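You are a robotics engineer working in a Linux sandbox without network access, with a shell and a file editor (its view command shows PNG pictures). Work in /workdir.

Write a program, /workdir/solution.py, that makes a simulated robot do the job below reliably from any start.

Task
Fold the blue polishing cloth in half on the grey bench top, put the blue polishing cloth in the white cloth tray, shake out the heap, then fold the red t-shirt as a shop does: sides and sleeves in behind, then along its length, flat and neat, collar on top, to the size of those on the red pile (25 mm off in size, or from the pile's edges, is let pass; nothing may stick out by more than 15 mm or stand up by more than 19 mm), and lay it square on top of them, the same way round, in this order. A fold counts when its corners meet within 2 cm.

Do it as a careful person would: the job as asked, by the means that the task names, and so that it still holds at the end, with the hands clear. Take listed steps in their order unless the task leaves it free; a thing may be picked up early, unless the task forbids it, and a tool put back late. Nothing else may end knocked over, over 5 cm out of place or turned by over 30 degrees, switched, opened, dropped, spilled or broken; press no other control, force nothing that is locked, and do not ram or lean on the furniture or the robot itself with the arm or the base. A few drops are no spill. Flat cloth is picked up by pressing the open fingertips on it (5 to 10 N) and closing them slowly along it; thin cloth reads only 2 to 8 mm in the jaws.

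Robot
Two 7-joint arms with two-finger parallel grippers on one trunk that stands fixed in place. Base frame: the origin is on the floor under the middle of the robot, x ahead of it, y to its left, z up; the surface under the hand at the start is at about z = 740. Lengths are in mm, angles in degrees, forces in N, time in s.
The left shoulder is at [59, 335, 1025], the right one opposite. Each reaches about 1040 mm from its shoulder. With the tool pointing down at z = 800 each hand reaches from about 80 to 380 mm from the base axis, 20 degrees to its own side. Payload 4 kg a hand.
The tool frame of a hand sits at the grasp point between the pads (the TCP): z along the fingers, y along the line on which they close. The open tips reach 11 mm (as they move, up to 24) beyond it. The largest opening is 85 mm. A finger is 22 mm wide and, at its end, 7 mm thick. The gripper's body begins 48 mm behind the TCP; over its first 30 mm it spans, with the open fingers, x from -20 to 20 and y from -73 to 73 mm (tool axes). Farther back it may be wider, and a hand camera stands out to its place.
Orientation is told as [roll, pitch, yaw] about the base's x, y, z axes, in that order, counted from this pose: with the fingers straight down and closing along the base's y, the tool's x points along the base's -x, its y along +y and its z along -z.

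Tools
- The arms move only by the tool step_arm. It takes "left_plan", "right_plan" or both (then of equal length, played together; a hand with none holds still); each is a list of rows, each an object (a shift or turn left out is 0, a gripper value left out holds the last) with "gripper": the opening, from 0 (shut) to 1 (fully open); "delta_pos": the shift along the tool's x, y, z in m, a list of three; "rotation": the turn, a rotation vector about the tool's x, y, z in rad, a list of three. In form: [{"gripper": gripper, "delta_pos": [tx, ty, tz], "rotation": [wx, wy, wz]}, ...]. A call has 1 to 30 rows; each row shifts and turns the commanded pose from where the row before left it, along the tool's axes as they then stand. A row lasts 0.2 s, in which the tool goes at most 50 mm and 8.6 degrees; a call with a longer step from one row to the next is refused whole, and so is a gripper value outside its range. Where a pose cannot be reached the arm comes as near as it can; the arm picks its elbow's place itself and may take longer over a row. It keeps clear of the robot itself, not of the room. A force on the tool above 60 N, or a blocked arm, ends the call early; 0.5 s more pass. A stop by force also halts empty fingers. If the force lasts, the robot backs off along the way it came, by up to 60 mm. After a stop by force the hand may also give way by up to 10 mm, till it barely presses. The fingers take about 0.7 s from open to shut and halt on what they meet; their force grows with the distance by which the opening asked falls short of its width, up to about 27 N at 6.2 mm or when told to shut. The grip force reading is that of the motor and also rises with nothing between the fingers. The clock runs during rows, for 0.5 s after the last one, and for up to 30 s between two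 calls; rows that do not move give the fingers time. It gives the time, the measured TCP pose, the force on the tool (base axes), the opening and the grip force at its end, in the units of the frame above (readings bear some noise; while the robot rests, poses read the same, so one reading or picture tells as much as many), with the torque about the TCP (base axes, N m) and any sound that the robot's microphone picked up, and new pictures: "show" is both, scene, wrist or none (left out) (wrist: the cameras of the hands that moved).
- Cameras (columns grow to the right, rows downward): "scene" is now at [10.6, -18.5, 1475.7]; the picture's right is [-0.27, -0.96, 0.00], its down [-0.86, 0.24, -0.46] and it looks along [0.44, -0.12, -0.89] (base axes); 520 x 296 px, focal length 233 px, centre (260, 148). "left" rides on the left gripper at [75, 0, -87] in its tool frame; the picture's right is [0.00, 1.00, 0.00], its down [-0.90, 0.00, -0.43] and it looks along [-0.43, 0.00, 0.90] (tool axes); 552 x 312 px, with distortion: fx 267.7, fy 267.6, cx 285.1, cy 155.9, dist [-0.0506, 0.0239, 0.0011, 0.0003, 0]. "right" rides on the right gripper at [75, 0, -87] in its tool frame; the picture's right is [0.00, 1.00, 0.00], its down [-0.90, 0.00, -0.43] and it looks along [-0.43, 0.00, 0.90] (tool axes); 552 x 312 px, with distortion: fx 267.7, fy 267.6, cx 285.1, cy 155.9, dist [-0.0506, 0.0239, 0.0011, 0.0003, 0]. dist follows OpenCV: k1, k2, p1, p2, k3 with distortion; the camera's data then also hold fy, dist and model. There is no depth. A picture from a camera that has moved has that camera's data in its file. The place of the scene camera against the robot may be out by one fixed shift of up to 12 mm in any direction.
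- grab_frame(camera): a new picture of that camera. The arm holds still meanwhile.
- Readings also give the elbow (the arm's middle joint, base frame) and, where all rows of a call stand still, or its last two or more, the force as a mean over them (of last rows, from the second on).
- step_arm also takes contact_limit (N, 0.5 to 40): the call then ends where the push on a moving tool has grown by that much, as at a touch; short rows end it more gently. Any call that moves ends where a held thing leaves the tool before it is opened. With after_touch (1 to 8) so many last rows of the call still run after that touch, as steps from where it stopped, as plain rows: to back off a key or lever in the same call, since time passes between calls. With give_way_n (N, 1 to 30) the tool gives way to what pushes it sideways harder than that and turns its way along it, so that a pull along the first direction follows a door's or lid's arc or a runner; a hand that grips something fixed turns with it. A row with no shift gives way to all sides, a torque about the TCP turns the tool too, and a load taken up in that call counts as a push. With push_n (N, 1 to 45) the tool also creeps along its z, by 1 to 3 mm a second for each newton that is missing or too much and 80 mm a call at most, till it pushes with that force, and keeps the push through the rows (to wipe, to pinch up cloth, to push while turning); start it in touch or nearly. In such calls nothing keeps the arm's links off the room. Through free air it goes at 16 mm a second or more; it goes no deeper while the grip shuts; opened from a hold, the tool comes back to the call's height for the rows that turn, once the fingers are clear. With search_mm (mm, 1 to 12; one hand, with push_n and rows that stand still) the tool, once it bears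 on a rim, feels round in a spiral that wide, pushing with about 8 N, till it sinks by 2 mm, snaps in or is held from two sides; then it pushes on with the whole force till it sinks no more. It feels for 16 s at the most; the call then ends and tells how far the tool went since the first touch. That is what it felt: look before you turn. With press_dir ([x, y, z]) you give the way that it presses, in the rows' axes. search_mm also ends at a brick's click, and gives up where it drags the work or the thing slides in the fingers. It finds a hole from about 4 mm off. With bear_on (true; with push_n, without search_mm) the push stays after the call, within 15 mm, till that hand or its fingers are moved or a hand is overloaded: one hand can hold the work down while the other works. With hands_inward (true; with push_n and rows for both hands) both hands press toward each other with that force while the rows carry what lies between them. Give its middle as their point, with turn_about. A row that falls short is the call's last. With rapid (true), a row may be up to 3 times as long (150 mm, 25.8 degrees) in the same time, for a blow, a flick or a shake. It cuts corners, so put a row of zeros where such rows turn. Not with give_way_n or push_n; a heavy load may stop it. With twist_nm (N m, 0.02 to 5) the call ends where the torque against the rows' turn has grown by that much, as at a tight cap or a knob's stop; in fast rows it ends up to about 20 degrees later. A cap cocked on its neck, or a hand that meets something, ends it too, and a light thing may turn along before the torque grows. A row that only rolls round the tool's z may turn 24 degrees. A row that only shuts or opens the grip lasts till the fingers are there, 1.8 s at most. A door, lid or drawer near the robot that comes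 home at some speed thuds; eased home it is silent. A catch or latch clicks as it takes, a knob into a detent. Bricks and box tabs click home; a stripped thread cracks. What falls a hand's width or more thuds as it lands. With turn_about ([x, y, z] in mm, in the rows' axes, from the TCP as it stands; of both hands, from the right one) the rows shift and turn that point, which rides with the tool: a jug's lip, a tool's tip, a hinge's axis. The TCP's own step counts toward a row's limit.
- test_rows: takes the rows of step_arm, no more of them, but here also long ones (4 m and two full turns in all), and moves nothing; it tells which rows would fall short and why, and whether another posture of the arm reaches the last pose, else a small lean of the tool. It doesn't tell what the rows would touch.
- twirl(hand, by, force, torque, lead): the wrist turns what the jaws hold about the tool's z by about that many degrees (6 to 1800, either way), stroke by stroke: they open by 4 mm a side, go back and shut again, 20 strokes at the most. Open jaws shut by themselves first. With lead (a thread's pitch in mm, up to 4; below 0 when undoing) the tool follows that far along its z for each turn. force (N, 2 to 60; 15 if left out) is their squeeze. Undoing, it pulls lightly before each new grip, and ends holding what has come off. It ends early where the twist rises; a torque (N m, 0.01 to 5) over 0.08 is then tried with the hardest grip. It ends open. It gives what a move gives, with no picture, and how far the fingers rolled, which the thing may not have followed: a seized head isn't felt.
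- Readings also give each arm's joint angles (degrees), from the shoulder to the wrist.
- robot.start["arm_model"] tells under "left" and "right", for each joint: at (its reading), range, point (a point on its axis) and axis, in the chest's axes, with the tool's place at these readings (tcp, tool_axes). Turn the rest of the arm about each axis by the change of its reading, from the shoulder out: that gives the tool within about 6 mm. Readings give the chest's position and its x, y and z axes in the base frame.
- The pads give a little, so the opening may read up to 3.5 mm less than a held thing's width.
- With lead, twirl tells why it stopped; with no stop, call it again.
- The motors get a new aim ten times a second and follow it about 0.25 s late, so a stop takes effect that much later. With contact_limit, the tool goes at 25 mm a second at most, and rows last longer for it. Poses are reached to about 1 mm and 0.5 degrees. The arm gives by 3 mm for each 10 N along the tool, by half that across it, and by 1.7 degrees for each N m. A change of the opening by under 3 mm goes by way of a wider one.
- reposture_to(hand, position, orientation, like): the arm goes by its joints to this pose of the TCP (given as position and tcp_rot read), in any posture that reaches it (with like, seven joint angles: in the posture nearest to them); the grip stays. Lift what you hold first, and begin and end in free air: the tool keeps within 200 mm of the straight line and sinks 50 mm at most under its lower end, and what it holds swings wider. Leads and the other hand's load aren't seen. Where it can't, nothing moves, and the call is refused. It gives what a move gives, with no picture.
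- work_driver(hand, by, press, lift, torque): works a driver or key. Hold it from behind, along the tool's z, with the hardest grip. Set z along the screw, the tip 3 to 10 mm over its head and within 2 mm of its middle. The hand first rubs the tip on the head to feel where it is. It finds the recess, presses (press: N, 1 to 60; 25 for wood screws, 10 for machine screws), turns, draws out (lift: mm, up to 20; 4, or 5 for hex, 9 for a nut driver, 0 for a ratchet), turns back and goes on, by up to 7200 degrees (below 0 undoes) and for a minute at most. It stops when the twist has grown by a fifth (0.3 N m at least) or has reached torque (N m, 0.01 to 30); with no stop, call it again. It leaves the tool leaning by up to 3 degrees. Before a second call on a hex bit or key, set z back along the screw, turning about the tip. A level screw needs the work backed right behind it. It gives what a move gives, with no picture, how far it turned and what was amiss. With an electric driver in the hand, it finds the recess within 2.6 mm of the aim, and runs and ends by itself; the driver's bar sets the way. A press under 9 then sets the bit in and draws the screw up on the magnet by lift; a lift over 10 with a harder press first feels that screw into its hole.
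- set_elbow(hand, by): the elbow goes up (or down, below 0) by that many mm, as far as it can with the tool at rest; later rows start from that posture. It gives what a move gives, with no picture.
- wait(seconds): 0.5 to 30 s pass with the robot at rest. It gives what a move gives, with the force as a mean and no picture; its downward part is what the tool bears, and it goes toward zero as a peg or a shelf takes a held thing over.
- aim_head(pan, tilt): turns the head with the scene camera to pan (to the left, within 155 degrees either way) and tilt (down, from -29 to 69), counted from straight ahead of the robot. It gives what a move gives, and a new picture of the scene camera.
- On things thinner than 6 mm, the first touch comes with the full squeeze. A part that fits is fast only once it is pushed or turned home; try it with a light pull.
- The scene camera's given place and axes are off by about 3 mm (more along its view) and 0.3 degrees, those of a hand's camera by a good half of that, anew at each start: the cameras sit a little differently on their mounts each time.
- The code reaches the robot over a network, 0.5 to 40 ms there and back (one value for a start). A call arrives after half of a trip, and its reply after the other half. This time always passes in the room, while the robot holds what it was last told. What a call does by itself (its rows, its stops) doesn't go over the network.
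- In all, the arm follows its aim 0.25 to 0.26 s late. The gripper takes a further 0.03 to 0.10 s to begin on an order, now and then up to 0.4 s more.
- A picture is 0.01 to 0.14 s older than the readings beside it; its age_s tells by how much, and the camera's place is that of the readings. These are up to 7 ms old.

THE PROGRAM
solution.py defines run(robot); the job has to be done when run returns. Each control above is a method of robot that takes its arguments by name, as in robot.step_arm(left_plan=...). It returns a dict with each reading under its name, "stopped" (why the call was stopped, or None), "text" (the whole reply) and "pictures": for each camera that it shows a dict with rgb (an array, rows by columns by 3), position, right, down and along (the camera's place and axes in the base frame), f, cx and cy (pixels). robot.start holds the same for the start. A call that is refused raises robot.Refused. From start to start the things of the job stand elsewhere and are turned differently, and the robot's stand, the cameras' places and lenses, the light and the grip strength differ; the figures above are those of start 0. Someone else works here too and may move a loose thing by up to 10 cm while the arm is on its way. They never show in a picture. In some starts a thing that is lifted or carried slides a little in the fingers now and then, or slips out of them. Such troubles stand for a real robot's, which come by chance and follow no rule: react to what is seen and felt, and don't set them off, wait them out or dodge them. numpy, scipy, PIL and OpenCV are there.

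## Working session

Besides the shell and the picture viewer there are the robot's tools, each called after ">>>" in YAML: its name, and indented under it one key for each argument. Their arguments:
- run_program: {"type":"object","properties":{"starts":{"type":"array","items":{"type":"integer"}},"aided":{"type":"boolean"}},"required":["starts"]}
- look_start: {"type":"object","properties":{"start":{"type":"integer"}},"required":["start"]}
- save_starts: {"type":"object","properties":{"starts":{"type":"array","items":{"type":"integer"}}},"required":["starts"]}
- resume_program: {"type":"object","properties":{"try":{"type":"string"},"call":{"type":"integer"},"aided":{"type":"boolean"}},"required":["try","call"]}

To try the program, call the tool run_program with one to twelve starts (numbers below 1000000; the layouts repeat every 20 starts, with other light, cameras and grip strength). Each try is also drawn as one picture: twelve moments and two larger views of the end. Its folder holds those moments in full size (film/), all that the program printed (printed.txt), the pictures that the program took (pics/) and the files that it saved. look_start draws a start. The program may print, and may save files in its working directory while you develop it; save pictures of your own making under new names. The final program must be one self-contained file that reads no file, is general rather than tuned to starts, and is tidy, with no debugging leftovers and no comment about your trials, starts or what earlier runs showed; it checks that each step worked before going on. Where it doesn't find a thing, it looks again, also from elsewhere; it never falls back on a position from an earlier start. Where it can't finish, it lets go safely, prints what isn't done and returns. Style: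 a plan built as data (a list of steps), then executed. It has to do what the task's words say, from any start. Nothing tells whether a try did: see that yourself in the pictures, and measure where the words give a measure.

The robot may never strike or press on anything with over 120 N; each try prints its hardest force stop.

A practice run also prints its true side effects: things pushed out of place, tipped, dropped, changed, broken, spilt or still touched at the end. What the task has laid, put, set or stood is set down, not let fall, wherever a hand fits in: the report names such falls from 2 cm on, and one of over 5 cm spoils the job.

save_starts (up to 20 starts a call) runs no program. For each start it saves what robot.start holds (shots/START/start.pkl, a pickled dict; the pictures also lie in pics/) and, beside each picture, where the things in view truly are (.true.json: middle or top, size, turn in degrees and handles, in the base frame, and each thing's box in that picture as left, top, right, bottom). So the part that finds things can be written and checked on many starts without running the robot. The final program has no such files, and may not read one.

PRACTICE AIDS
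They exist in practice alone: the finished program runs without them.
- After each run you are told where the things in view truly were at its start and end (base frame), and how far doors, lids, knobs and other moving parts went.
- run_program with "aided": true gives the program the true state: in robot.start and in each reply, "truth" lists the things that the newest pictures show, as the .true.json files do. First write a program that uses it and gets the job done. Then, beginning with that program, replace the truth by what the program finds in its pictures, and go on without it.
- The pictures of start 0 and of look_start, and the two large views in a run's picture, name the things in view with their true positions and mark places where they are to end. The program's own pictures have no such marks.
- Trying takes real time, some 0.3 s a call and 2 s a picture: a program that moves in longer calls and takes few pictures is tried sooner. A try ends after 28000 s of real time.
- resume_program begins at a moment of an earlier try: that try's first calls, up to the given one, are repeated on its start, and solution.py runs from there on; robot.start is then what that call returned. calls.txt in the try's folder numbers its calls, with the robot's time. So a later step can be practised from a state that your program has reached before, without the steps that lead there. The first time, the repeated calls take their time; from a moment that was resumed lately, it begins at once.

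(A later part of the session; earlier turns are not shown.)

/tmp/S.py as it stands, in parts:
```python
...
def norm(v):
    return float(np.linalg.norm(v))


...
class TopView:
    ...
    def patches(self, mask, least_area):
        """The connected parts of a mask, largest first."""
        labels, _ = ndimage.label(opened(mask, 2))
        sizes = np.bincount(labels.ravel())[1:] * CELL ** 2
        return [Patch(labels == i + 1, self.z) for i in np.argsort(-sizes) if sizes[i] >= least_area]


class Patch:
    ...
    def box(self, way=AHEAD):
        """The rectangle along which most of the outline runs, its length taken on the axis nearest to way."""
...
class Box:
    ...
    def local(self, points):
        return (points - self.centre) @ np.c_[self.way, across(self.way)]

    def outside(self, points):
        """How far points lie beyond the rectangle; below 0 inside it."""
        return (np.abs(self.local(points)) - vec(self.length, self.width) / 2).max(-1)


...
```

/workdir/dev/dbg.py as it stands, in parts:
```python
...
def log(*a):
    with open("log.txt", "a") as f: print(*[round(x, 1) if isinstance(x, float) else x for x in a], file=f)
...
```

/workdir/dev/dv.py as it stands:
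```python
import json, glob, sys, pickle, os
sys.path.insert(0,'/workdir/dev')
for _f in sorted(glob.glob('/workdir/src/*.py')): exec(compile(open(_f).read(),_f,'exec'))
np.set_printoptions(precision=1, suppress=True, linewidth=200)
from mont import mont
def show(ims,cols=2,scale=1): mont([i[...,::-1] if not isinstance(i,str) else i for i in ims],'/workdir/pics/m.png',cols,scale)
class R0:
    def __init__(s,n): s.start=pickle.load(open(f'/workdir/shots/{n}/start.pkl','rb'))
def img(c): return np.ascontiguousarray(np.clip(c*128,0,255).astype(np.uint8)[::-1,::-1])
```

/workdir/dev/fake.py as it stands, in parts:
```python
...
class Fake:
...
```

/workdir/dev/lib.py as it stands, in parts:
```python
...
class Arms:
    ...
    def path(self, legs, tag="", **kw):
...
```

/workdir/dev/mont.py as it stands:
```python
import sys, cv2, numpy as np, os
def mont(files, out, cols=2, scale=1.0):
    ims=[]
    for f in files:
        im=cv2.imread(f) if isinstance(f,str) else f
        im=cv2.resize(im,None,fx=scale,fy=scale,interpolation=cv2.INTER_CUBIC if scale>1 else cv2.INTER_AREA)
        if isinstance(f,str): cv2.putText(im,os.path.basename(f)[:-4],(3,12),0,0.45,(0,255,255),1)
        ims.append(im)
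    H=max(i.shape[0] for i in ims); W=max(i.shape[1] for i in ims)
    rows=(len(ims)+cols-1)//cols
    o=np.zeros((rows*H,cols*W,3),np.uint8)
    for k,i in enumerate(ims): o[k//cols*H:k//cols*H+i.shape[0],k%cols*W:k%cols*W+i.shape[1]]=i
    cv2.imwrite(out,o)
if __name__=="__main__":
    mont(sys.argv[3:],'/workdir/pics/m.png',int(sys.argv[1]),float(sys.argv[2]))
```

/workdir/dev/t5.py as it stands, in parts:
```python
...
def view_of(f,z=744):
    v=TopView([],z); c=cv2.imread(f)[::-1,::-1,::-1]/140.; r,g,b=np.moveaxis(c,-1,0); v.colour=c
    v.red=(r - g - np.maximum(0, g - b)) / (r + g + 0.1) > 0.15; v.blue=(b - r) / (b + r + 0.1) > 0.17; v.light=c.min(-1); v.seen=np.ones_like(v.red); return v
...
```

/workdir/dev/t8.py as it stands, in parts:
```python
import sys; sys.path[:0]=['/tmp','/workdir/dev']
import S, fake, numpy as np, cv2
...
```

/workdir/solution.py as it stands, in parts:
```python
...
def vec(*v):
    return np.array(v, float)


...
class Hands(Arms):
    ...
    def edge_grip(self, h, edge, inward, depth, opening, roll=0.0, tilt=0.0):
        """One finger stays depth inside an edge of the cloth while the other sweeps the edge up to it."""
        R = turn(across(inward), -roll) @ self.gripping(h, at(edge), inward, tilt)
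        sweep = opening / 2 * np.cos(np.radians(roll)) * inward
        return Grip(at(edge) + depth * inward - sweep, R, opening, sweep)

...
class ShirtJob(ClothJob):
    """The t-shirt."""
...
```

```bash
cd /workdir; cat dev/pv.py dev/hv.py dev/fake.py dev/sum.sh dev/tv.py dev/bv.py; ls runs | tr '\n' ' '
```

```text
"""packets: pv.py run starts..."""
import sys,glob,cv2,re,numpy as np
from mont import mont
ims=[]
for n in sys.argv[2:]:
    d=f'/workdir/runs/{sys.argv[1]}_start{n}' if ':' not in n else '/workdir/runs/%s_start%s'%tuple(n.split(':'))
    L=[m for l in open(d+'/log.txt') for m in [re.match(r'\s+see (v\d+_pile) (\S+) (\S+) (\d+) (\d+)',l)] if m]
    m=L[-2]; c=eval(m[2]); u,v=(538-c[1])/2,(1026-c[0])/2; s=1.7
    M=cv2.getRotationMatrix2D((u,v),-float(m[3]),s); M[:,2]+=(175-u,205-v)
    im=cv2.warpAffine(cv2.imread(f'{d}/{L[-1][1]}.jpg'),M,(350,410),flags=cv2.INTER_CUBIC)
    im=np.clip(im*1.35,0,255).astype(np.uint8)
    cv2.rectangle(im,(int(175-68.5*s),int(205-95*s)),(int(175+68.5*s),int(205+85*s)),(0,255,0),1)
    cv2.putText(im,n,(3,14),0,0.5,(0,255,255),1)
    side=cv2.imread(d+'/side.jpg')
    if side is not None: im=np.vstack([im,np.clip(side[10:200,110:460]*1.35,0,255).astype(np.uint8)])
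    ims.append(im)
mont(ims,'/workdir/pics/m.png',4)
import sys,glob,cv2,re,json,numpy as np
from mont import mont
ims=[]
for n in sys.argv[2:]:
    d=f'/workdir/runs/{sys.argv[1]}_start{n}'
    fs=sorted(glob.glob(d+'/pics/*.png')); sc=[f for f in fs if 'scene' in f][-3:]
    for f,box in zip(sc,((190,20,370,220),(300,20,480,220),(300,80,480,280))):
        ims.append(cv2.resize(cv2.imread(f)[box[1]:box[3],box[0]:box[2]],None,fx=2,fy=2,interpolation=cv2.INTER_CUBIC))
    r=cv2.imread(fs[fs.index(sc[0])+1]); ims.append(r[:,100:460])
mont([np.clip(i*1.3,0,255).astype(np.uint8) for i in ims],'/workdir/pics/m.png',4)
"""Kinematic stand-in for the robot with flat drawn pictures, for dry runs."""
import pickle, json, numpy as np, cv2, traceback
from scipy.spatial.transform import Rotation as Rot
_h=[(225,0),(228,390),(280,365),(360,495),(210,587),(140,614),(86,633),(68,645),(48,632),(25,624)]
T=np.array([(-225,0)]+_h+[(-x,y) for x,y in _h[:0:-1]],float)
def rect(c,a,l,w):
    u=np.array([np.cos(np.radians(a)),np.sin(np.radians(a))]); v=np.array([-u[1],u[0]])
    return np.array([c[:2]+u*l/2*i+v*w/2*j for i,j in((1,1),(1,-1),(-1,-1),(-1,1))])
def place(P,a,b,A,B,side):
    u=(b-a)/np.linalg.norm(b-a); U=(B-A)/np.linalg.norm(B-A)
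    v=np.array([-u[1],u[0]]); v*=np.sign((T.mean(0)-a)@v); W=np.array([-U[1],U[0]]); W*=np.sign(W@side)
    return (A+B)/2+np.outer((P-(a+b)/2)@u,U)+np.outer((P-(a+b)/2)@v,W)
PR=rect(np.array([0,400.]),0,130,90)
class Fake:
    class Refused(Exception): pass
    def __init__(self, S, n=0):
        self.S=S; self.n=n
        self.start=pickle.load(open(f'/workdir/shots/{n}/start.pkl','rb'))
        self.c={h:S.Chain(self.start,h) for h in S.HANDS}
        self.q={h:self.c[h].q0.copy() for h in S.HANDS}
        self.cmd={h:self.c[h].forward(self.q[h])[:2] for h in S.HANDS}
        self.o={h:85.0 for h in S.HANDS}; self.t=0; self.pics=self.start['pictures']
        tr=[t for t in json.load(open(f'/workdir/shots/{n}/pics/000_scene.true.json'))['things'] if 'tray' in t['name'] and 'centre' in t][0]
        pc,pa=[((441,-568),-12),((487,-525),12),((434,-590),-13),((441,-611),3),((514,-534),-12),((456,-587),-5),((500,-600),10),((491,-575),18),((460,-609),8),((474,-542),-22),((405,-578),0),((483,-555),-12)][n%12]; pc=np.array(pc,float)
        self.P=dict(tray=rect(np.array(tr['centre']),tr['yaw'],304,184),pile=rect(pc,pa,330,280),pp=rect(pc-90*S.toward(pa)[:2],pa,80,120),
            blue=np.array([(594,419),(589,169),(842,162),(846,412)],float),shirt=np.array([(370,-60),(600,-120),(500,-250),(380,-280)],float))
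        self.throws=0
    def released(self,hands):
        S=self.S; names=[f.name for f in traceback.extract_stack()]
        tip={h:(self.cmd[h][0]+24*self.cmd[h][1][:,2])[:2] for h in S.HANDS}; L,R=tip['left'],tip['right']; X=np.array([1.,0])
        a=S.heading(L-R)-90
        if 'let_go' in names: return
        if 'fold_cloth' in names or 'stow_cloth' in names: self.P['blue']=rect((L+R)/2+50*S.toward(a)[:2],a,125,250)
        elif 'slide_tray' in names:
            y=self.cmd['right'][1][:2,1]; y=y*np.sign(y[1]); self.P['tray']=rect(R+157*y,S.heading(y),304,184)
            if 'fetch_tray' not in names: self.P['blue']=rect(R+157*y,S.heading(y),250,125)
        elif 'draw_out' in names: self.P['shirt']=L+np.array([(0,-15),(260,300),(330,670),(80,400)]); self.P.pop('print',0)
        elif 'throw' in names:
            s=1 if self.n%2 else -1; self.up=self.n//2%2
            P=np.array([(228,390)]+_h[2:]+[(-x,y) for x,y in _h[:0:-1]]+[(-225,0)],float)
            args=(T[0],T[4],*((L,R) if s>0 else (R,L)),X); k=np.array([-1,1]); m=(L+R)*(1,0)
            f=lambda Q:place(Q,*args) if place(P,*args)[:,0].mean()>L[0] else place(Q,*args)*k+m
            self.P['shirt']=f(P); self.first=True
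            if self.up: self.P['print']=f(PR)
        elif 'spread' in names:
            if not self.first: self.up=1
            self.first=False; self.o0=(L+R)/2+(0,575); self.Q=T.copy()
            self.P['shirt']=self.o0+T*(1,-1); self.P.pop('print',0)
            if self.up: self.P['print']=self.o0+PR*(1,-1)
        elif 'fold_side' in names:
            s=np.sign(L[0]-self.o0[0]); self.Q[:,0]=s*np.minimum(s*self.Q[:,0],140); self.P['shirt']=self.o0+self.Q*(1,-1)
        elif 'stack' in names: self.P.pop('shirt',0); self.P.pop('print',0)
        elif hasattr(S,'fake_released'): S.fake_released(self,names,L,R)
    def reply(self,text=''):
        r=dict(self.start); r['text']=text or 't:'; r['t']=round(self.t,1); r['pictures']={}
        for h in self.S.HANDS:
            p,R,_,_=self.c[h].forward(self.q[h])
            r[h+'_position']=p.round(1).tolist(); r[h+'_tcp_rot']=Rot.from_matrix(R@self.S.FINGERS_DOWN).as_euler('xyz',degrees=True).tolist()
            r[h+'_joint angles']=np.degrees(self.q[h]).tolist(); r[h+'_opening']=round(max(3.0,self.o[h]),1)
            d=self.S.tips_at(self.S.at(p),R,self.o[h])[0][2]-p[2]
            r[h+'_wrist_force']=[0,0,max(0,(d+3)*1.4)]
        return r
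    def step_arm(self,left_plan=None,right_plan=None,rapid=False,**k):
        text=[]; plans={h:p for h,p in (('left',left_plan),('right',right_plan)) if p}
        n=max(map(len,plans.values())); worst={h:0 for h in plans}; gap=1e9; fast=0
        for i in range(n):
            opening=[h for h in plans if self.o[h]==0 and plans[h][i]['gripper']>0]
            if opening: self.released(opening)
            for h,plan in plans.items():
                row=plan[i]; p,R=self.cmd[h]
                assert np.linalg.norm(row['delta_pos'])<=0.05*(3 if rapid else 1)+1e-9 and np.degrees(np.linalg.norm(row['rotation']))<=8.6*(3 if rapid else 1)
                self.cmd[h]=(p+R@np.array(row['delta_pos'])*1000,R@Rot.from_rotvec(row['rotation']).as_matrix())
                q=self.q[h]; self.q[h],m=self.c[h].follow(self.q[h],*self.cmd[h],10); worst[h]=max(worst[h],m); self.o[h]=row['gripper']*85
                fast=max(fast,np.degrees(np.abs(q-self.q[h]).max()))
            a,b=(self.c[h].spheres(self.q[h]) for h in self.S.HANDS); Rr=self.S.Chain.RADII
            gap=min(gap,(np.linalg.norm(a[:,None]-b,axis=-1)-Rr[:,None]-Rr).min())
        text=[f'MISS {h} {m:.0f}' for h,m in worst.items() if m>3]+([f'GAP {gap:.0f}'] if gap<25 else [])+([f'FAST {fast:.0f}'] if fast>13 else [])
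        self.t+=n*.2+.5
        return self.reply('\n'.join(text))
    def reposture_to(self,hand,position,orientation,like):
        self.t+=np.abs(np.degrees(self.q[hand])-like).max()/20
        self.q[hand]=np.radians(like); self.cmd[hand]=self.c[hand].forward(self.q[hand])[:2]
        return self.reply()
    def aim_head(self,**k): return self.reply()
    def grab_frame(self,camera):
        d=dict(self.pics[camera]); d['dist']=None
        if camera!='scene':
            p,R=self.c[camera].forward(self.q[camera])[:2]
            d.update(position=p+R@[75,0,-87],right=R@[0,1,0],down=R@[-.9026,0,-.4305],along=R@[-.4305,0,.9026])
        tex=np.full((1200,1800,3),130,np.uint8)
        for k,c in dict(tray=(220,220,220),pile=(120,45,42),pp=(220,210,190),blue=(70,120,160),shirt=(120,45,42),print=(220,210,190)).items():
            if k in self.P: cv2.fillPoly(tex,[np.round(self.P[k][:,::-1]+(1000,0)).astype(np.int32)],c)
        K=np.array([[d['f'],0,d['cx']],[0,d['f'],d['cy']],[0,0,1]]); A=np.array([d['right'],d['down'],d['along']])
        H=K@A@np.c_[[0,1,0],[1,0,0],np.array([0,-1000,743])-d['position']]
        d['rgb']=cv2.warpPerspective(tex,H,d['rgb'].shape[1::-1],borderValue=(130,130,130))
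        return {'pictures':{camera:d},'text':'','stopped':None}
    def wait(self,seconds): self.t+=seconds; return self.reply()
if __name__=='__main__':
    import sys,os,importlib.util,shutil
    n=int(sys.argv[1]); d=f'/tmp/fake_start{n}'; shutil.rmtree(d,ignore_errors=True); os.makedirs(d); os.chdir(d)
    sp=importlib.util.spec_from_file_location('S','/workdir/solution.py'); S=importlib.util.module_from_spec(sp); sp.loader.exec_module(S)
    S.run(Fake(S,n%20))
#!/bin/bash
r=$1; shift
for n in "$@"; do echo -n "== $n: "; sed -n "/STEP ${FROM:-}/,\$p" /workdir/runs/${r}_start$n/log.txt | grep -E 'RESULT|! ' | grep -v 'as much as was asked' | grep -E "${G:-.}" | sed -E 's/RESULT //; s/; the commanded pose.*//; s/ +/ /g; s/([0-9]{2,})\.[0-9]/\1/g; s/, /,/g' | cut -c1-${W:-100} | tr '\n' ';'; echo; done
"""top views with the true corners: tv.py scale cols run:start:view ..."""
import sys,re,cv2,glob,numpy as np
from mont import mont
def truth(d,v):
    last=None
    for l in open(d+'/log.txt'):
        if ' T shirt [' in l: last=l
        if 'see '+v in l: break
    if not last: return []
    m=re.match(r'.*shirt (\S+) neck (\S+)',last); return eval(m[1])+[eval(m[2])]
def px(p): return (538-p[1])/2,(1026-p[0])/2
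if __name__=='__main__':
    s=float(sys.argv[1]); ims=[]
    for a in sys.argv[3:]:
        run,n,v=a.split(':'); d=glob.glob(f'/workdir/runs/{run}_start{n}')[0]
        f=sorted(glob.glob(d+'/v*_shirt.jpg'))[int(v)] if v[0]!='v' else glob.glob(f'{d}/{v}_*.jpg')[0]; v=f.split('/')[-1][:-4]
        im=cv2.resize(cv2.imread(f)[:int(__import__("os").environ.get("H",430)),:460],None,fx=s,fy=s,interpolation=cv2.INTER_CUBIC if s>1 else cv2.INTER_AREA)
        for p,t in zip(truth(d,v),'hHSsN'):
            q=tuple(int(x*s) for x in px(p)); cv2.circle(im,q,2,(0,255,0),-1); cv2.putText(im,t,(q[0]+3,q[1]),0,0.4,(0,255,0),1)
        cv2.putText(im,n+' '+v[:4],(3,im.shape[0]-4),0,0.4,(0,255,255),1); ims.append(im[int(s*int(__import__("os").environ.get("H0",0))):])
    mont(ims,'/workdir/pics/m.png',int(sys.argv[2]))
import sys,glob,cv2,re,numpy as np
from mont import mont
ims=[]
for n in sys.argv[2:]:
    d=f'/workdir/runs/{sys.argv[1]}_start{n}'
    for l in open(d+'/log.txt'):
        m=re.match(r'\s+see (v\d+_cloth) (\S+) \S+ (\d+) (\d+)',l)
        if m and min(int(m[3]),int(m[4]))<220:
            c=eval(m[2]); u,v=int((538-c[1])/2),int((1026-c[0])/2)
            im=cv2.copyMakeBorder(cv2.imread(f'{d}/{m[1]}.jpg'),100,100,100,100,0)[v+45:v+155,u+15:u+185]
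            im=cv2.resize(im,None,fx=1.6,fy=1.6,interpolation=cv2.INTER_CUBIC); cv2.putText(im,n+' '+m[1][:4],(3,12),0,0.4,(0,255,255),1); ims.append(im)
mont(ims,'/workdir/pics/m.png',5)
002_start1 003_start0 004_start0 004_start2 004_start4 004_start6 005_start0 005_start1 005_start10 005_start11 005_start2 005_start3 005_start4 005_start5 005_start6 005_start7 005_start8 005_start9 006_start0 006_start1 006_start2 006_start3 007_start0 007_start1 007_start10 007_start11 007_start2 007_start3 007_start4 007_start5 007_start6 007_start7 007_start8 007_start9 008_start0 008_start1 008_start2 008_start3 008_start4 008_start5 008_start6 008_start7 009_start0 009_start1 009_start10 009_start11 009_start2 009_start3 009_start4 009_start5 009_start6 009_start7 009_start8 009_start9 010_start2 011_start7 012_start10 012_start11 012_start12 012_start13 012_start14 012_start15 012_start16 012_start17 012_start18 012_start19 012_start8 012_start9 
```

```bash
cd /workdir; python dev/pv.py 012 12 15 16 8; ls runs/012_start12 | tr '\n' ' '
```

```text
calls.txt film film.png log.txt pics printed.txt side.jpg solution.py v007_pile.jpg v009_pile.jpg v013_tray.jpg v017_cloth.jpg v019_cloth.jpg v033_cloth.jpg v037_tray.jpg v043_cloth.jpg v043_tray.jpg v054_cloth.jpg v058_tray.jpg v069_shirt.jpg v082_shirt.jpg v095_shirt.jpg v107_shirt.jpg v124_shirt.jpg v140_shirt.jpg v157_shirt.jpg v172_shirt.jpg v188_shirt.jpg v200_shirt.jpg v213_shirt.jpg v216_pile.jpg v235_pile.jpg v240_tray.jpg v248_tray.jpg v254_tray.jpg 
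```

View /workdir/pics/m.png

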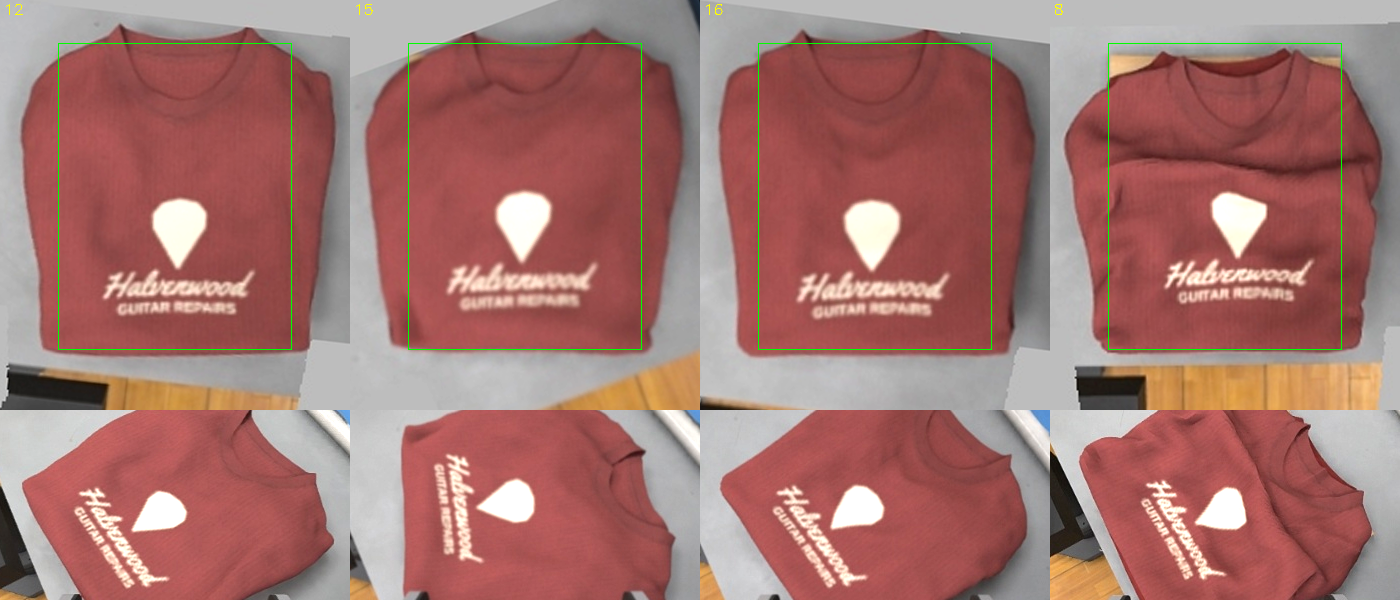

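View /workdir/runs/012_start12/film.png

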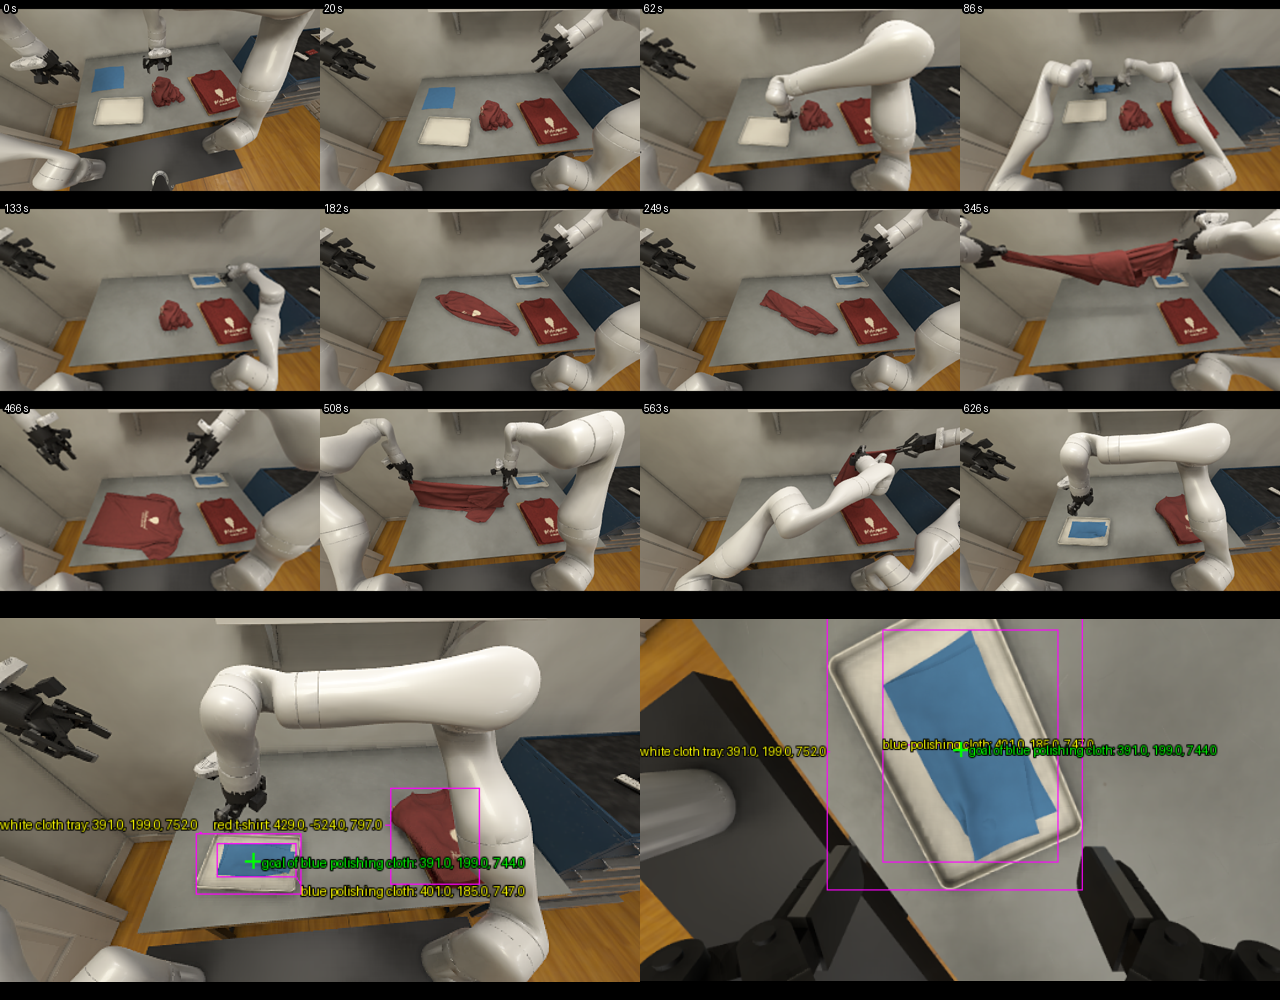

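```bash
cd /workdir; cat dev/e6.py; for n in 0 1 2 3 4 5 6 7; do echo "== $n"; grep -E 'RESULT|T blue' runs/008_start$n/log.txt | awk '/T blue/{l=$0; next} {print l; print}' | sed 's/ c \[.*\] top/ top/' | cut -c1-100 | tr '\n' ';' | sed 's/  */ /g'; echo; done | cut -c1-700; tail -2 runs/010_start2/log.txt | cut -c1-100; grep -m1 '^\[' runs/010_start2/log.txt | cut -c1-60;  grep '^\[' runs/010_start2/log.txt | tail -1 | cut -c1-60
```

```text
_v = start_no() % 20
V = dict(w1=36, force=8, roll=25)
GR = [(22, 40, 0, 7), (30, 48, 0, 7), (30, 48, 4, 7), (38, 56, 2, 7), (28, 50, 20, 4), (24, 50, 45, 4), (30, 48, 10, 3), (22, 60, 55, 3)]

def regrip(self, depth, w, roll, force):
    cloth = self.cloth
    box = cloth.box()
    half = box.width / 2 - 28
    grips = {h: self.edge_grip(h, box.point(-box.length / 2, SIDE[h] * half), box.way, depth, w, roll) for h in HANDS}
    grips = {h: g._replace(R=g.R @ (self.HALVES[1] if g.R[:, 1] @ aim(90)[:, 1] < 0 else np.eye(3))) for h, g in grips.items()}
    rim = max(self.tray.point(a * TRAY_LENGTH / 2, b * TRAY_WIDTH / 2)[0] for a in (1, -1) for b in (1, -1))
    middle = vec(max(620, rim + 110), 60, BENCH_Z)
    ends = {h: (middle + SIDE[h] * half * LEFT, turn(LEFT, -max(30, roll)) @ aim(90, 10 - 10 * SIDE[h])) for h in HANDS}
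    legs = self.laying(grips, ends, -AHEAD, box.length - depth + 10, 15)
    self.pinch(grips, legs, None, force)
    self.carry(legs[0])
    log("RESULT held", self.opening("left"), self.opening("right"))
    self.snap("left")
    self.carry(*legs[1:])
    self.release({h: -0.5 * AHEAD for h in HANDS}, 24)

def run(robot):
    j = ShirtJob(robot)
    j.call("aim_head", pan=-5, tilt=50)
    j.find_tray(); j.fold_cloth()
    for i in range(4):
        g = GR[(_v + 3 * i) % 8]
        log("RESULT variant", g)
        try:
            regrip(j, *g)
        except Failed as e:
            log("RESULT FAILED", e)
            j.let_go()
        j.cloth = j.find_cloth(j.close_up("left", vec(700, 70, BENCH_Z), 330, 0))

def fake_released(F, names, L, R):
    import fake
    F.P['blue'] = fake.rect((L + R) / 2 + (45, 0), 0, 125, 250)
== 0
 T blue gap [-1,-5,-2] [-24,-7,0] top 772.0;RESULT variant (22, 40, 0, 7); T blue gap [-11,0,-5] [-12,0,1] top 901.0;RESULT held 2.2 2.7; T blue gap [7,-2,-2] [-9,0,-2] top 756.0;RESULT variant (38, 56, 2, 7); T blue gap [-4,7,-25] [-7,9,-25] top 884.0;RESULT held 8.7 3.4; T blue gap [22,-5,-2] [19,36,0] top 759.0;RESULT variant (30, 48, 10, 3); T blue gap [0,-1,-33] [-15,32,-26] top 885.0;RESULT held 2.2 7.3; T blue gap [28,-8,-2] [12,25,-1] top 766.0;RESULT variant (30, 48, 0, 7); T blue gap [-19,-9,-39] [-2,29,-16] top 888.0;RESULT held 2.3 8.0;
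== 1
 T blue gap [-4,-4,-2] [-19,-4,0] top 773.0;RESULT variant (30, 48, 0, 7); T blue gap [-4,2,-1] [-11,1,-2] top 825.0;RESULT FAILED the robot stopped (stopped in row 4 (left hand): the held thing left the tool; the com; T blue gap [-4,2,-1] [-11,1,-2] top 825.0;RESULT variant (28, 50, 20, 4); T blue gap [-7,3,-9] [-38,8,65] top 886.0;RESULT held 1.9 3.0; T blue gap [7,4,-2] [-95,-24,0] top 771.0;RESULT variant (22, 60, 55, 3); T blue gap [-4,7,-10] [-47,-19,68] top 901.0;RESULT held 1.8 1.7; T blue gap [8,8,-2] [-103,-28,-1] top 776.0;RESULT variant (30, 48, 4, 7); T blue gap [-1,23,-10] [-41,5,-9] top 887.0;RESULT held 1.7 1.7;
== 2
 T blue gap [1,10,-2] [8,9,-2] top 755.0;RESULT variant (30, 48, 4, 7); T blue gap [-24,18,-7] [-17,22,-19] top 888.0;RESULT held 2.6 3.2; T blue gap [5,11,-2] [-22,20,0] top 770.0;RESULT variant (24, 50, 45, 4); T blue gap [-1,16,-5] [4,16,2] top 891.0;RESULT held 2.1 2.8; T blue gap [2,14,-2] [-7,22,0] top 781.0;RESULT variant (22, 40, 0, 7); T blue gap [2,18,-4] [-8,44,-1] top 891.0;RESULT held 2.3 2.5; T blue gap [4,16,-2] [-12,45,0] top 778.0;RESULT variant (38, 56, 2, 7); T blue gap [-9,8,-35] [-13,66,-8] top 882.0;RESULT held 3.3 2.8;
== 3
 T blue gap [1,13,-2] [23,11,-1] top 766.0;RESULT variant (38, 56, 2, 7); T blue gap [-6,17,-5] [4,14,-31] top 888.0;RESULT held 2.5 2.8; T blue gap [2,18,-2] [26,2,-1] top 769.0;RESULT variant (30, 48, 10, 3); T blue gap [-1,25,7] [-12,21,-40] top 895.0;RESULT held 3.6 3.3; T blue gap [-3,27,-2] [40,18,1] top 768.0;RESULT variant (30, 48, 0, 7); T blue gap [4,29,-9] [-10,25,-45] top 891.0;RESULT held 2.9 3.3; T blue gap [5,35,-2] [35,14,1] top 766.0;RESULT variant (28, 50, 20, 4); T blue gap [-13,36,0] [-12,31,-49] top 895.0;RESULT held 3.5 3.6;
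== 4
 T blue gap [1,12,-2] [22,10,-2] top 766.0;RESULT variant (28, 50, 20, 4); T blue gap [-2,12,-6] [-2,14,-17] top 885.0;RESULT held 2.3 2.0; T blue gap [5,2,-2] [-1,16,0] top 767.0;RESULT variant (22, 60, 55, 3); T blue gap [-12,12,-7] [-15,40,-23] top 894.0;RESULT held 2.2 2.0; T blue gap [3,3,-2] [-4,34,0] top 766.0;RESULT variant (30, 48, 4, 7); T blue gap [-5,3,-6] [-13,38,13] top 900.0;RESULT held 2.5 3.4; T blue gap [3,1,-2] [-59,8,0] top 770.0;RESULT variant (24, 50, 45, 4); T blue gap [-3,7,-6] [-30,27,32] top 895.0;RESULT held 2.3 1.8;
== 5
 T blue gap [-1,-4,-2] [-21,-4,0] top 772.0;RESULT variant (24, 50, 45, 4); T blue gap [-4,-3,-8] [-1,-5,4] top 894.0;RESULT held 1.7 2.4; T blue gap [4,2,-2] [-8,3,-1] top 756.0;RESULT variant (22, 40, 0, 7); T blue gap [-4,9,-6] [1,9,-12] top 891.0;RESULT held 2.5 2.0; T blue gap [5,1,-2] [-5,8,-2] top 767.0;RESULT variant (38, 56, 2, 7); T blue gap [-33,7,-41] [-13,4,-1] top 888.0;RESULT held 2.8 3.2; T blue gap [37,-2,0] [-43,7,0] top 766.0;RESULT variant (30, 48, 10, 3); T blue gap [-7,8,-7] [-11,24,-7] top 888.0;RESULT held 2.0 2.9;
== 6
 T blue gap [2,1,-2] [-3,0,-2] top 770.0;RESULT variant (30, 48, 10, 3); T blue gap [-25,1,-7] [-20,0,-4] top 886.0;RESULT held 2.3 2.2; T blue gap [3,5,-2] [4,5,-2] top 769.0;RESULT variant (30, 48, 0, 7); T blue gap [-6,18,-6] [-1,17,-30] top 885.0;RESULT held 2.0 2.9; T blue gap [4,10,-2] [12,11,-1] top 759.0;RESULT variant (28, 50, 20, 4); T blue gap [-3,19,-6] [5,17,-22] top 892.0;RESULT held 2.5 2.7; T blue gap [-1,17,-1] [21,15,0] top 762.0;RESULT variant (22, 60, 55, 3); T blue gap [-11,24,-3] [-35,8,-40] top 890.0;RESULT held 2.2 1.7;
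== 7
 T blue gap [-20,2,0] [-18,1,0] top 772.0;RESULT variant (22, 60, 55, 3); T blue gap [-19,1,0] [-19,0,0] top 764.0;RESULT FAILED the left hand holds nothing; T blue gap [-20,0,0] [-20,-1,0] top 762.0;RESULT variant (30, 48, 4, 7); T blue gap [-4,4,0] [-10,6,-4] top 901.0;RESULT held 2.3 2.3; T blue gap [-2,3,-1] [-54,37,0] top 779.0;RESULT variant (24, 50, 45, 4); T blue gap [-11,4,-6] [-18,4,1] top 885.0;RESULT held 2.1 1.6; T blue gap [-2,4,-1] [-55,38,0] top 761.0;RESULT variant (22, 40, 0, 7); T blue gap [-13,8,-8] [-34,18,-7] top 889.0;RESULT held 2.3 1.6;tail: cannot open 'runs/010_start2/log.txt' for reading: No such file or directory
grep: runs/010_start2/log.txt: No such file or directory
grep: runs/010_start2/log.txt: No such file or directory
```

```bash
cd /workdir; sed -n '/STEP stow/,/STEP park/p' runs/012_start12/log.txt | sed 's/ j\[[^]]*\]//g' | cut -c1-200; python - <<'E'
import pickle,sys
sys.path.insert(0,'dev')
import importlib.util,os
os.chdir('/tmp')
sp=importlib.util.spec_from_file_location('S','/workdir/solution.py'); S=importlib.util.module_from_spec(sp); sp.loader.exec_module(S)
sys.path.insert(0,'/workdir/dev')
from fake import Fake
j=S.ShirtJob(Fake(S,0))
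import numpy as np
for h,y in (('left',172),('right',-22)):
    g=j.edge_grip(h,S.vec(740,y,740),S.AHEAD,23,42,10); print(h,np.round(g.R[:,2]*100))
E
```

```text
STEP stow_cloth 41
[42 65s t=73.9] close_up/begin 15 | l [638,146,1119] F[-0.1,-0.4,-0.2] o85.0 | r [500,-326,1170] F[-0.5,-0.7,-0.1] o84.6
   see v043_cloth [801,75,742] 0.5 121 253
   see v043_tray [563,204,744] 90.7 301 182
[44 69s t=79.5] pinch/begin 20 | l [727,173,899] F[-0.1,0.2,0.1] o85.0 | r [738,-46,898] F[0.7,-0.3,0.5] o84.6
[47 72s t=81.6] stow_cloth/pinch 6 | l [737,172,767] F[0.0,-0.2,0.4] o41.5 | r [748,-26,770] F[0.2,0.8,0.1] o42.2
[48 74s t=83.0] stow_cloth/pinch 1 | l [738,172,766] F[1.5,0.6,2.6] o41.5 | r [748,-26,769] F[-0.3,0.0,2.7] o42.2
[49 75s t=83.8] stow_cloth/pinch 1 | l [737,172,766] F[-0.3,-0.3,4.6] o41.5 | r [748,-26,769] F[0.7,-0.2,3.9] o42.2
[50 81s t=86.1] stow_cloth/pinch 9 | l [757,172,765] F[-2.1,-0.8,5.4] o3.5 | r [767,-26,769] F[-1.6,0.0,8.0] o3.0
   T blue gap [2,11,-2] [11,10,-2] c [806,75,743] top 758.0
[51 99s t=92.3] stow_cloth/carry 28 | l [510,300,773] F[-0.1,0.4,-0.6] o2.7 | r [511,103,774] F[0.6,0.8,5.1] o3.0
   T blue gap [1,19,-1] [33,17,0] c [571,204,748] top 765.0
[52 104s t=94.9] stow_cloth/release 10 | l [500,302,939] F[-0.4,-0.2,0.7] o19.7 | r [499,102,939] F[-0.2,-0.1,0.6] o20.3
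   T blue gap [1,20,-1] [33,17,0] c [567,201,747] top 767.0
   T white cloth tray [556,214,752] -91.0 [320.0, 200.0, 25.0]
[53 107s t=101.4] close_up/begin 25 | l [512,204,1001] F[-0.7,-0.3,-1.0] o85.0 | r [498,-326,1171] F[0.4,0.9,1.0] o85.3
   see v054_cloth [568,202,747] 1.2 121 254
STEP park_tray 54
left [ 17.  -1. -98.]
right [ 16.  39. -91.]
```

```bash
cd /workdir; for n in 8 9 10 11 12 13 14 15 16 17 18 19; do echo -n "$n: "; sed -n '/STEP fold_cloth/,/STEP fetch/p' runs/012_start$n/log.txt | grep -E 'see v0.._cloth' | sed -n 2p | tr '\n' ' ';  sed -n '/STEP fold_cloth/,/STEP fetch/p' runs/012_start$n/log.txt | grep 'carry' | grep -o ' o[0-9.]*' | tr '\n' ' '; sed -n '/STEP fold_cloth/,/STEP fetch/p' runs/012_start$n/log.txt | grep 'T blue' | tail -1 | sed 's/c \[.*\] //' | tr '\n' ' '; sed -n '/STEP stow/,/STEP park/p' runs/012_start$n/log.txt | grep 'T blue' | tail -1| sed 's/c \[.*\] //'; done | sed 's/  */ /g'; ls runs/010_start2 runs/011_start7; grep -h 'left the tool' runs/01*/log.txt | cut -c1-120
```

```text
8: see v019_cloth [723,288,742] -2.3 250 250 o2.4 o2.0 T blue gap [6,0,-2] [-1,0,-2] top 760.0 T blue gap [5,6,-2] [12,6,-2] top 763.0
9: see v017_cloth [722,290,742] -2.2 250 251 o2.2 o2.1 T blue gap [6,0,-2] [-4,-1,-1] top 759.0 T blue gap [7,2,-2] [3,1,-2] top 760.0
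10: see v017_cloth [726,288,742] -2.0 248 248 o2.8 o1.8 T blue gap [3,7,-2] [3,0,-2] top 755.0 T blue gap [1,14,-2] [-8,15,-10] top 769.0
11: see v020_cloth [724,289,742] -2.1 250 250 o2.3 o1.9 T blue gap [3,11,-2] [11,10,-2] top 763.0 T blue gap [4,17,-2] [27,16,0] top 759.0
12: see v019_cloth [723,288,742] -1.9 248 249 o2.7 o2.2 T blue gap [2,9,-2] [5,8,-2] top 759.0 T blue gap [1,20,-1] [33,17,0] top 767.0
13: see v019_cloth [721,290,742] -2.0 249 248 o2.5 o1.8 T blue gap [5,0,-2] [-3,-2,-2] top 759.0 T blue gap [4,5,-2] [2,-4,-19] top 775.0
14: see v019_cloth [723,290,742] -2.0 250 250 o2.5 o1.9 T blue gap [3,3,-2] [3,2,-1] top 760.0 T blue gap [6,0,-2] [-3,-2,-2] top 760.0
15: see v017_cloth [722,288,742] -2.0 248 249 o2.4 o2.0 T blue gap [4,1,-2] [-2,-1,-2] top 762.0 T blue gap [5,7,-2] [12,6,-2] top 763.0
16: see v019_cloth [722,288,742] -2.1 248 249 o3.0 o2.1 T blue gap [2,11,-2] [4,12,-1] top 759.0 T blue gap [2,19,-2] [18,17,0] top 771.0
17: see v017_cloth [723,288,742] -2.2 247 247 o2.4 o1.9 T blue gap [5,0,-2] [-3,-1,-2] top 760.0 T blue gap [5,4,-2] [5,0,-16] top 774.0
18: see v020_cloth [724,287,742] -2.0 249 249 o2.6 o2.1 T blue gap [4,1,-2] [-3,0,-2] top 762.0 T blue gap [9,0,-2] [1,0,-2] top 760.0
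19: see v020_cloth [720,288,742] -2.0 248 248 o2.2 o2.4 T blue gap [6,1,-2] [-1,-2,-2] top 762.0 T blue gap [9,0,-2] [-1,-3,-2] top 760.0
runs/010_start2:
calls.txt
film
film.png
pics
printed.txt
solution.py

runs/011_start7:
calls.txt
film
film.png
pics
printed.txt
solution.py
    ! stopped in row 3 (right hand): the held thing left the tool; the commanded pose is now the measured one
RESULT FAILED stow_cloth the robot stopped (stopped in row 3 (right hand): the held thing left the tool; the commanded p
    ! stopped in row 3 (right hand): the held thing left the tool; the commanded pose is now the measured one
RESULT FAILED stow_cloth the robot stopped (stopped in row 3 (right hand): the held thing left the tool; the commanded p
    ! stopped in row 4 (right hand): the held thing left the tool; the commanded pose is now the measured one
RESULT FAILED stow_cloth the robot stopped (stopped in row 4 (right hand): the held thing left the tool; the commanded p
    ! stopped in row 6 (left hand): the held thing left the tool; the commanded pose is now the measured one
RESULT FAILED shake_out the robot stopped (stopped in row 6 (left hand): the held thing left the tool; the commanded pos
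```

```bash
cd /workdir; cat dev/t5.py dev/ed.py; cat > dev/t9.py <<'E'
import sys,glob,re,numpy as np
sys.path.insert(0,'/workdir/dev')
from t5 import *
rows=[]
for d in sum([sorted(glob.glob(f'/workdir/runs/{r}_start*')) for r in sys.argv[1:]],[]):
    last=None
    for l in open(d+'/log.txt'):
        m=re.match(r'\s+T blue gap (\S+) (\S+) c \S+ top (\S+)',l)
        if m: last=(eval(m[1]),eval(m[2]),float(m[3]))
        m=re.match(r'\s+see (v\d+_cloth) (\S+) \S+ (\d+) (\d+)',l)
        if m and 100<int(m[3])<160 and last:
            v=view_of(f'{d}/{m[1]}.jpg'); c=v.patches(v.blue&S.ON_BENCH,6000)[0]; b=c.box(); P=b.local(c.edge)
            dep=[np.ptp(P[s*P[:,1]>90,0])+2 for s in(1,-1)]; w=np.ptp(P[P[:,0]>25,1])+2
            rows.append((max(np.linalg.norm(last[0]),np.linalg.norm(last[1])),d[-11:],m[1][:4],last,np.round(dep),round(w),round(c.area/100),round(np.abs(b.outside(c.edge)).max())))
for r in sorted(rows,key=lambda r:r[0])[::2]: print(round(r[0]),*r[1:])
E
python dev/t9.py 009 012 | sed 's/, /,/g'
```

```text
from dv import *
from tv import truth
def view_of(f,z=744):
    v=TopView([],z); c=cv2.imread(f)[::-1,::-1,::-1]/140.; r,g,b=np.moveaxis(c,-1,0); v.colour=c
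    v.red=(r - g - np.maximum(0, g - b)) / (r + g + 0.1) > 0.15; v.blue=(b - r) / (b + r + 0.1) > 0.17; v.light=c.min(-1); v.seen=np.ones_like(v.red); return v
if __name__=='__main__':
  for f in sorted(glob.glob('/workdir/runs/007_start*/v*_shirt.jpg')):
    v=view_of(f); p=v.patches(v.red&(GRID[...,1]>-350),12000)[0]
    e,b=find_neck(p); N=truth(os.path.dirname(f),os.path.basename(f)[:-4])[4]
    if e<5.2 or p.area>140000: print(f[18:-10],round(p.area/1000),round(e,1),b.local(np.array(N)))
def sub(f,a,b,n=1):
    s=open(f).read(); assert a in s,(f,a); open(f,'w').write(s.replace(a,b,n))
def between(f,a,b,new):
    s=open(f).read(); i=s.index(a); j=s.index(b,i+1) if b else len(s); open(f,'w').write(s[:i]+new+s[j:])Traceback (most recent call last):
  File "/workdir/dev/t9.py", line 12, in <module>
    v=view_of(f'{d}/{m[1]}.jpg'); c=v.patches(v.blue&S.ON_BENCH,6000)[0]; b=c.box(); P=b.local(c.edge)
                                                     ^
NameError: name 'S' is not defined
```

```bash
cd /workdir; sed -i 's/S\.ON_BENCH/ON_BENCH/' dev/t9.py; cat dev/dv.py; python dev/t9.py 009 012 | sed 's/, /,/g'
```

```text
import json, glob, sys, pickle, os
sys.path.insert(0,'/workdir/dev')
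for _f in sorted(glob.glob('/workdir/src/*.py')): exec(compile(open(_f).read(),_f,'exec'))
np.set_printoptions(precision=1, suppress=True, linewidth=200)
from mont import mont
def show(ims,cols=2,scale=1): mont([i[...,::-1] if not isinstance(i,str) else i for i in ims],'/workdir/pics/m.png',cols,scale)
class R0:
    def __init__(s,n): s.start=pickle.load(open(f'/workdir/shots/{n}/start.pkl','rb'))
def img(c): return np.ascontiguousarray(np.clip(c*128,0,255).astype(np.uint8)[::-1,::-1])
3 /009_start8 v033 ([2,1,-2],[-2,0,-2],760.0) [126. 128.] 252 317 5
4 /009_start5 v032 ([4,0,-2],[-2,-1,-1],759.0) [127. 127.] 248 307 5
5 012_start15 v039 ([4,1,-2],[-2,-1,-2],762.0) [124. 129.] 248 302 8
5 012_start18 v042 ([4,1,-2],[-3,0,-2],762.0) [124. 126.] 250 300 6
5 012_start14 v042 ([3,3,-2],[3,2,-1],760.0) [124. 124.] 252 304 5
5 /009_start3 v033 ([5,0,-2],[-3,-1,-1],761.0) [128. 128.] 252 318 5
5 012_start13 v032 ([5,0,-2],[-3,-2,-2],759.0) [127. 127.] 249 310 5
5 012_start15 v052 ([4,3,-2],[2,2,-2],756.0) [121. 122.] 252 299 8
5 012_start17 v039 ([5,0,-2],[-3,-1,-2],760.0) [124. 125.] 248 294 6
5 /009_start9 v030 ([5,-1,-2],[-2,-1,-1],761.0) [129. 130.] 252 320 5
6 012_start15 v066 ([5,3,-2],[1,2,-1],756.0) [124. 118.] 251 298 13
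6 012_start14 v053 ([6,0,-2],[-3,-2,-2],760.0) [125. 125.] 250 308 5
6 /012_start8 v044 ([6,0,-2],[-1,0,-2],760.0) [126. 126.] 250 308 6
6 /012_start9 v038 ([6,0,-2],[-4,-1,-1],759.0) [126. 127.] 251 303 7
6 /009_start7 v047 ([6,1,-2],[-3,-2,-1],757.0) [124. 125.] 250 300 6
6 012_start19 v042 ([6,1,-2],[-1,-2,-2],762.0) [124. 126.] 248 301 6
8 012_start10 v031 ([3,7,-2],[3,0,-2],755.0) [125. 124.] 248 305 5
8 /009_start0 v046 ([1,6,-2],[5,6,-2],757.0) [119. 124.] 256 301 6
9 /009_start0 v030 ([0,7,-2],[7,5,-2],756.0) [124. 122.] 252 304 6
9 012_start18 v067 ([9,0,-2],[1,0,-2],760.0) [125. 125.] 251 308 5
10 012_start12 v033 ([2,9,-2],[5,8,-2],759.0) [126. 114.] 256 304 11
13 /009_start6 v049 ([1,7,-2],[11,6,-1],797.0) [123. 123.] 255 299 7
13 012_start16 v043 ([2,11,-2],[4,12,-1],759.0) [124. 114.] 258 306 10
14 /012_start8 v055 ([5,6,-2],[12,6,-2],763.0) [128. 124.] 257 316 8
15 012_start11 v033 ([3,11,-2],[11,10,-2],763.0) [127. 120.] 261 317 10
16 009_start10 v032 ([1,10,-2],[13,9,-2],760.0) [124. 122.] 256 311 9
20 012_start13 v053 ([4,5,-2],[2,-4,-19],775.0) [125. 112.] 250 291 11
25 012_start16 v055 ([2,19,-2],[18,17,0],771.0) [124. 126.] 266 310 15
29 /009_start6 v063 ([-9,13,1],[-26,12,0],773.0) [127. 125.] 257 310 10
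32 /009_start7 v062 ([-10,8,3],[-27,-17,0],766.0) [130. 126.] 257 305 6
32 009_start11 v051 ([-8,8,2],[-31,-9,0],759.0) [131. 125.] 259 307 7
34 /009_start8 v049 ([-5,10,2],[-34,-3,0],759.0) [129. 127.] 259 308 7
37 012_start12 v054 ([1,20,-1],[33,17,0],767.0) [127. 125.] 263 309 15
66 /009_start3 v046 ([-30,12,0],[-66,2,0],770.0) [125. 144.] 262 328 14
```

```bash
cd /workdir; cat > dev/bv2.py <<'E'
"""blue crops: bv2.py run:start:view ... (view = vNNN or index)"""
import sys,glob,cv2,re,numpy as np
from mont import mont
ims=[]
for a in sys.argv[1:]:
    r,n,v=a.split(':'); d=f'/workdir/runs/{r}_start{n}'; L=[]; last=''
    for l in open(d+'/log.txt'):
        m=re.match(r'\s+T blue gap (\S+) (\S+)',l)
        if m: last=m[1]+m[2]
        m=re.match(r'\s+see (v\d+_cloth) (\S+) \S+ (\d+) (\d+)',l)
        if m: L.append((m,last))
    m,last=[x for x in L if x[0][1].startswith(v)][0] if v[0]=='v' else L[int(v)]
    c=eval(m[2]); u,v=int((538-c[1])/2),int((1026-c[0])/2)
    im=cv2.copyMakeBorder(cv2.imread(f'{d}/{m[1]}.jpg'),100,100,100,100,0)[v+55:v+145,u+22:u+178]
    im=cv2.resize(im,None,fx=1.9,fy=1.9,interpolation=cv2.INTER_CUBIC); cv2.putText(im,n+' '+m[1][:4]+' '+last,(3,10),0,0.4,(0,0,255),1); ims.append(im)
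mont(ims,'/workdir/pics/m.png',4)
E
python dev/bv2.py 009:8:v033 012:11:v033 012:13:v053 012:16:v055 009:6:v063 009:7:v062 009:11:v051 009:8:v049
```

```text
(no output)
```

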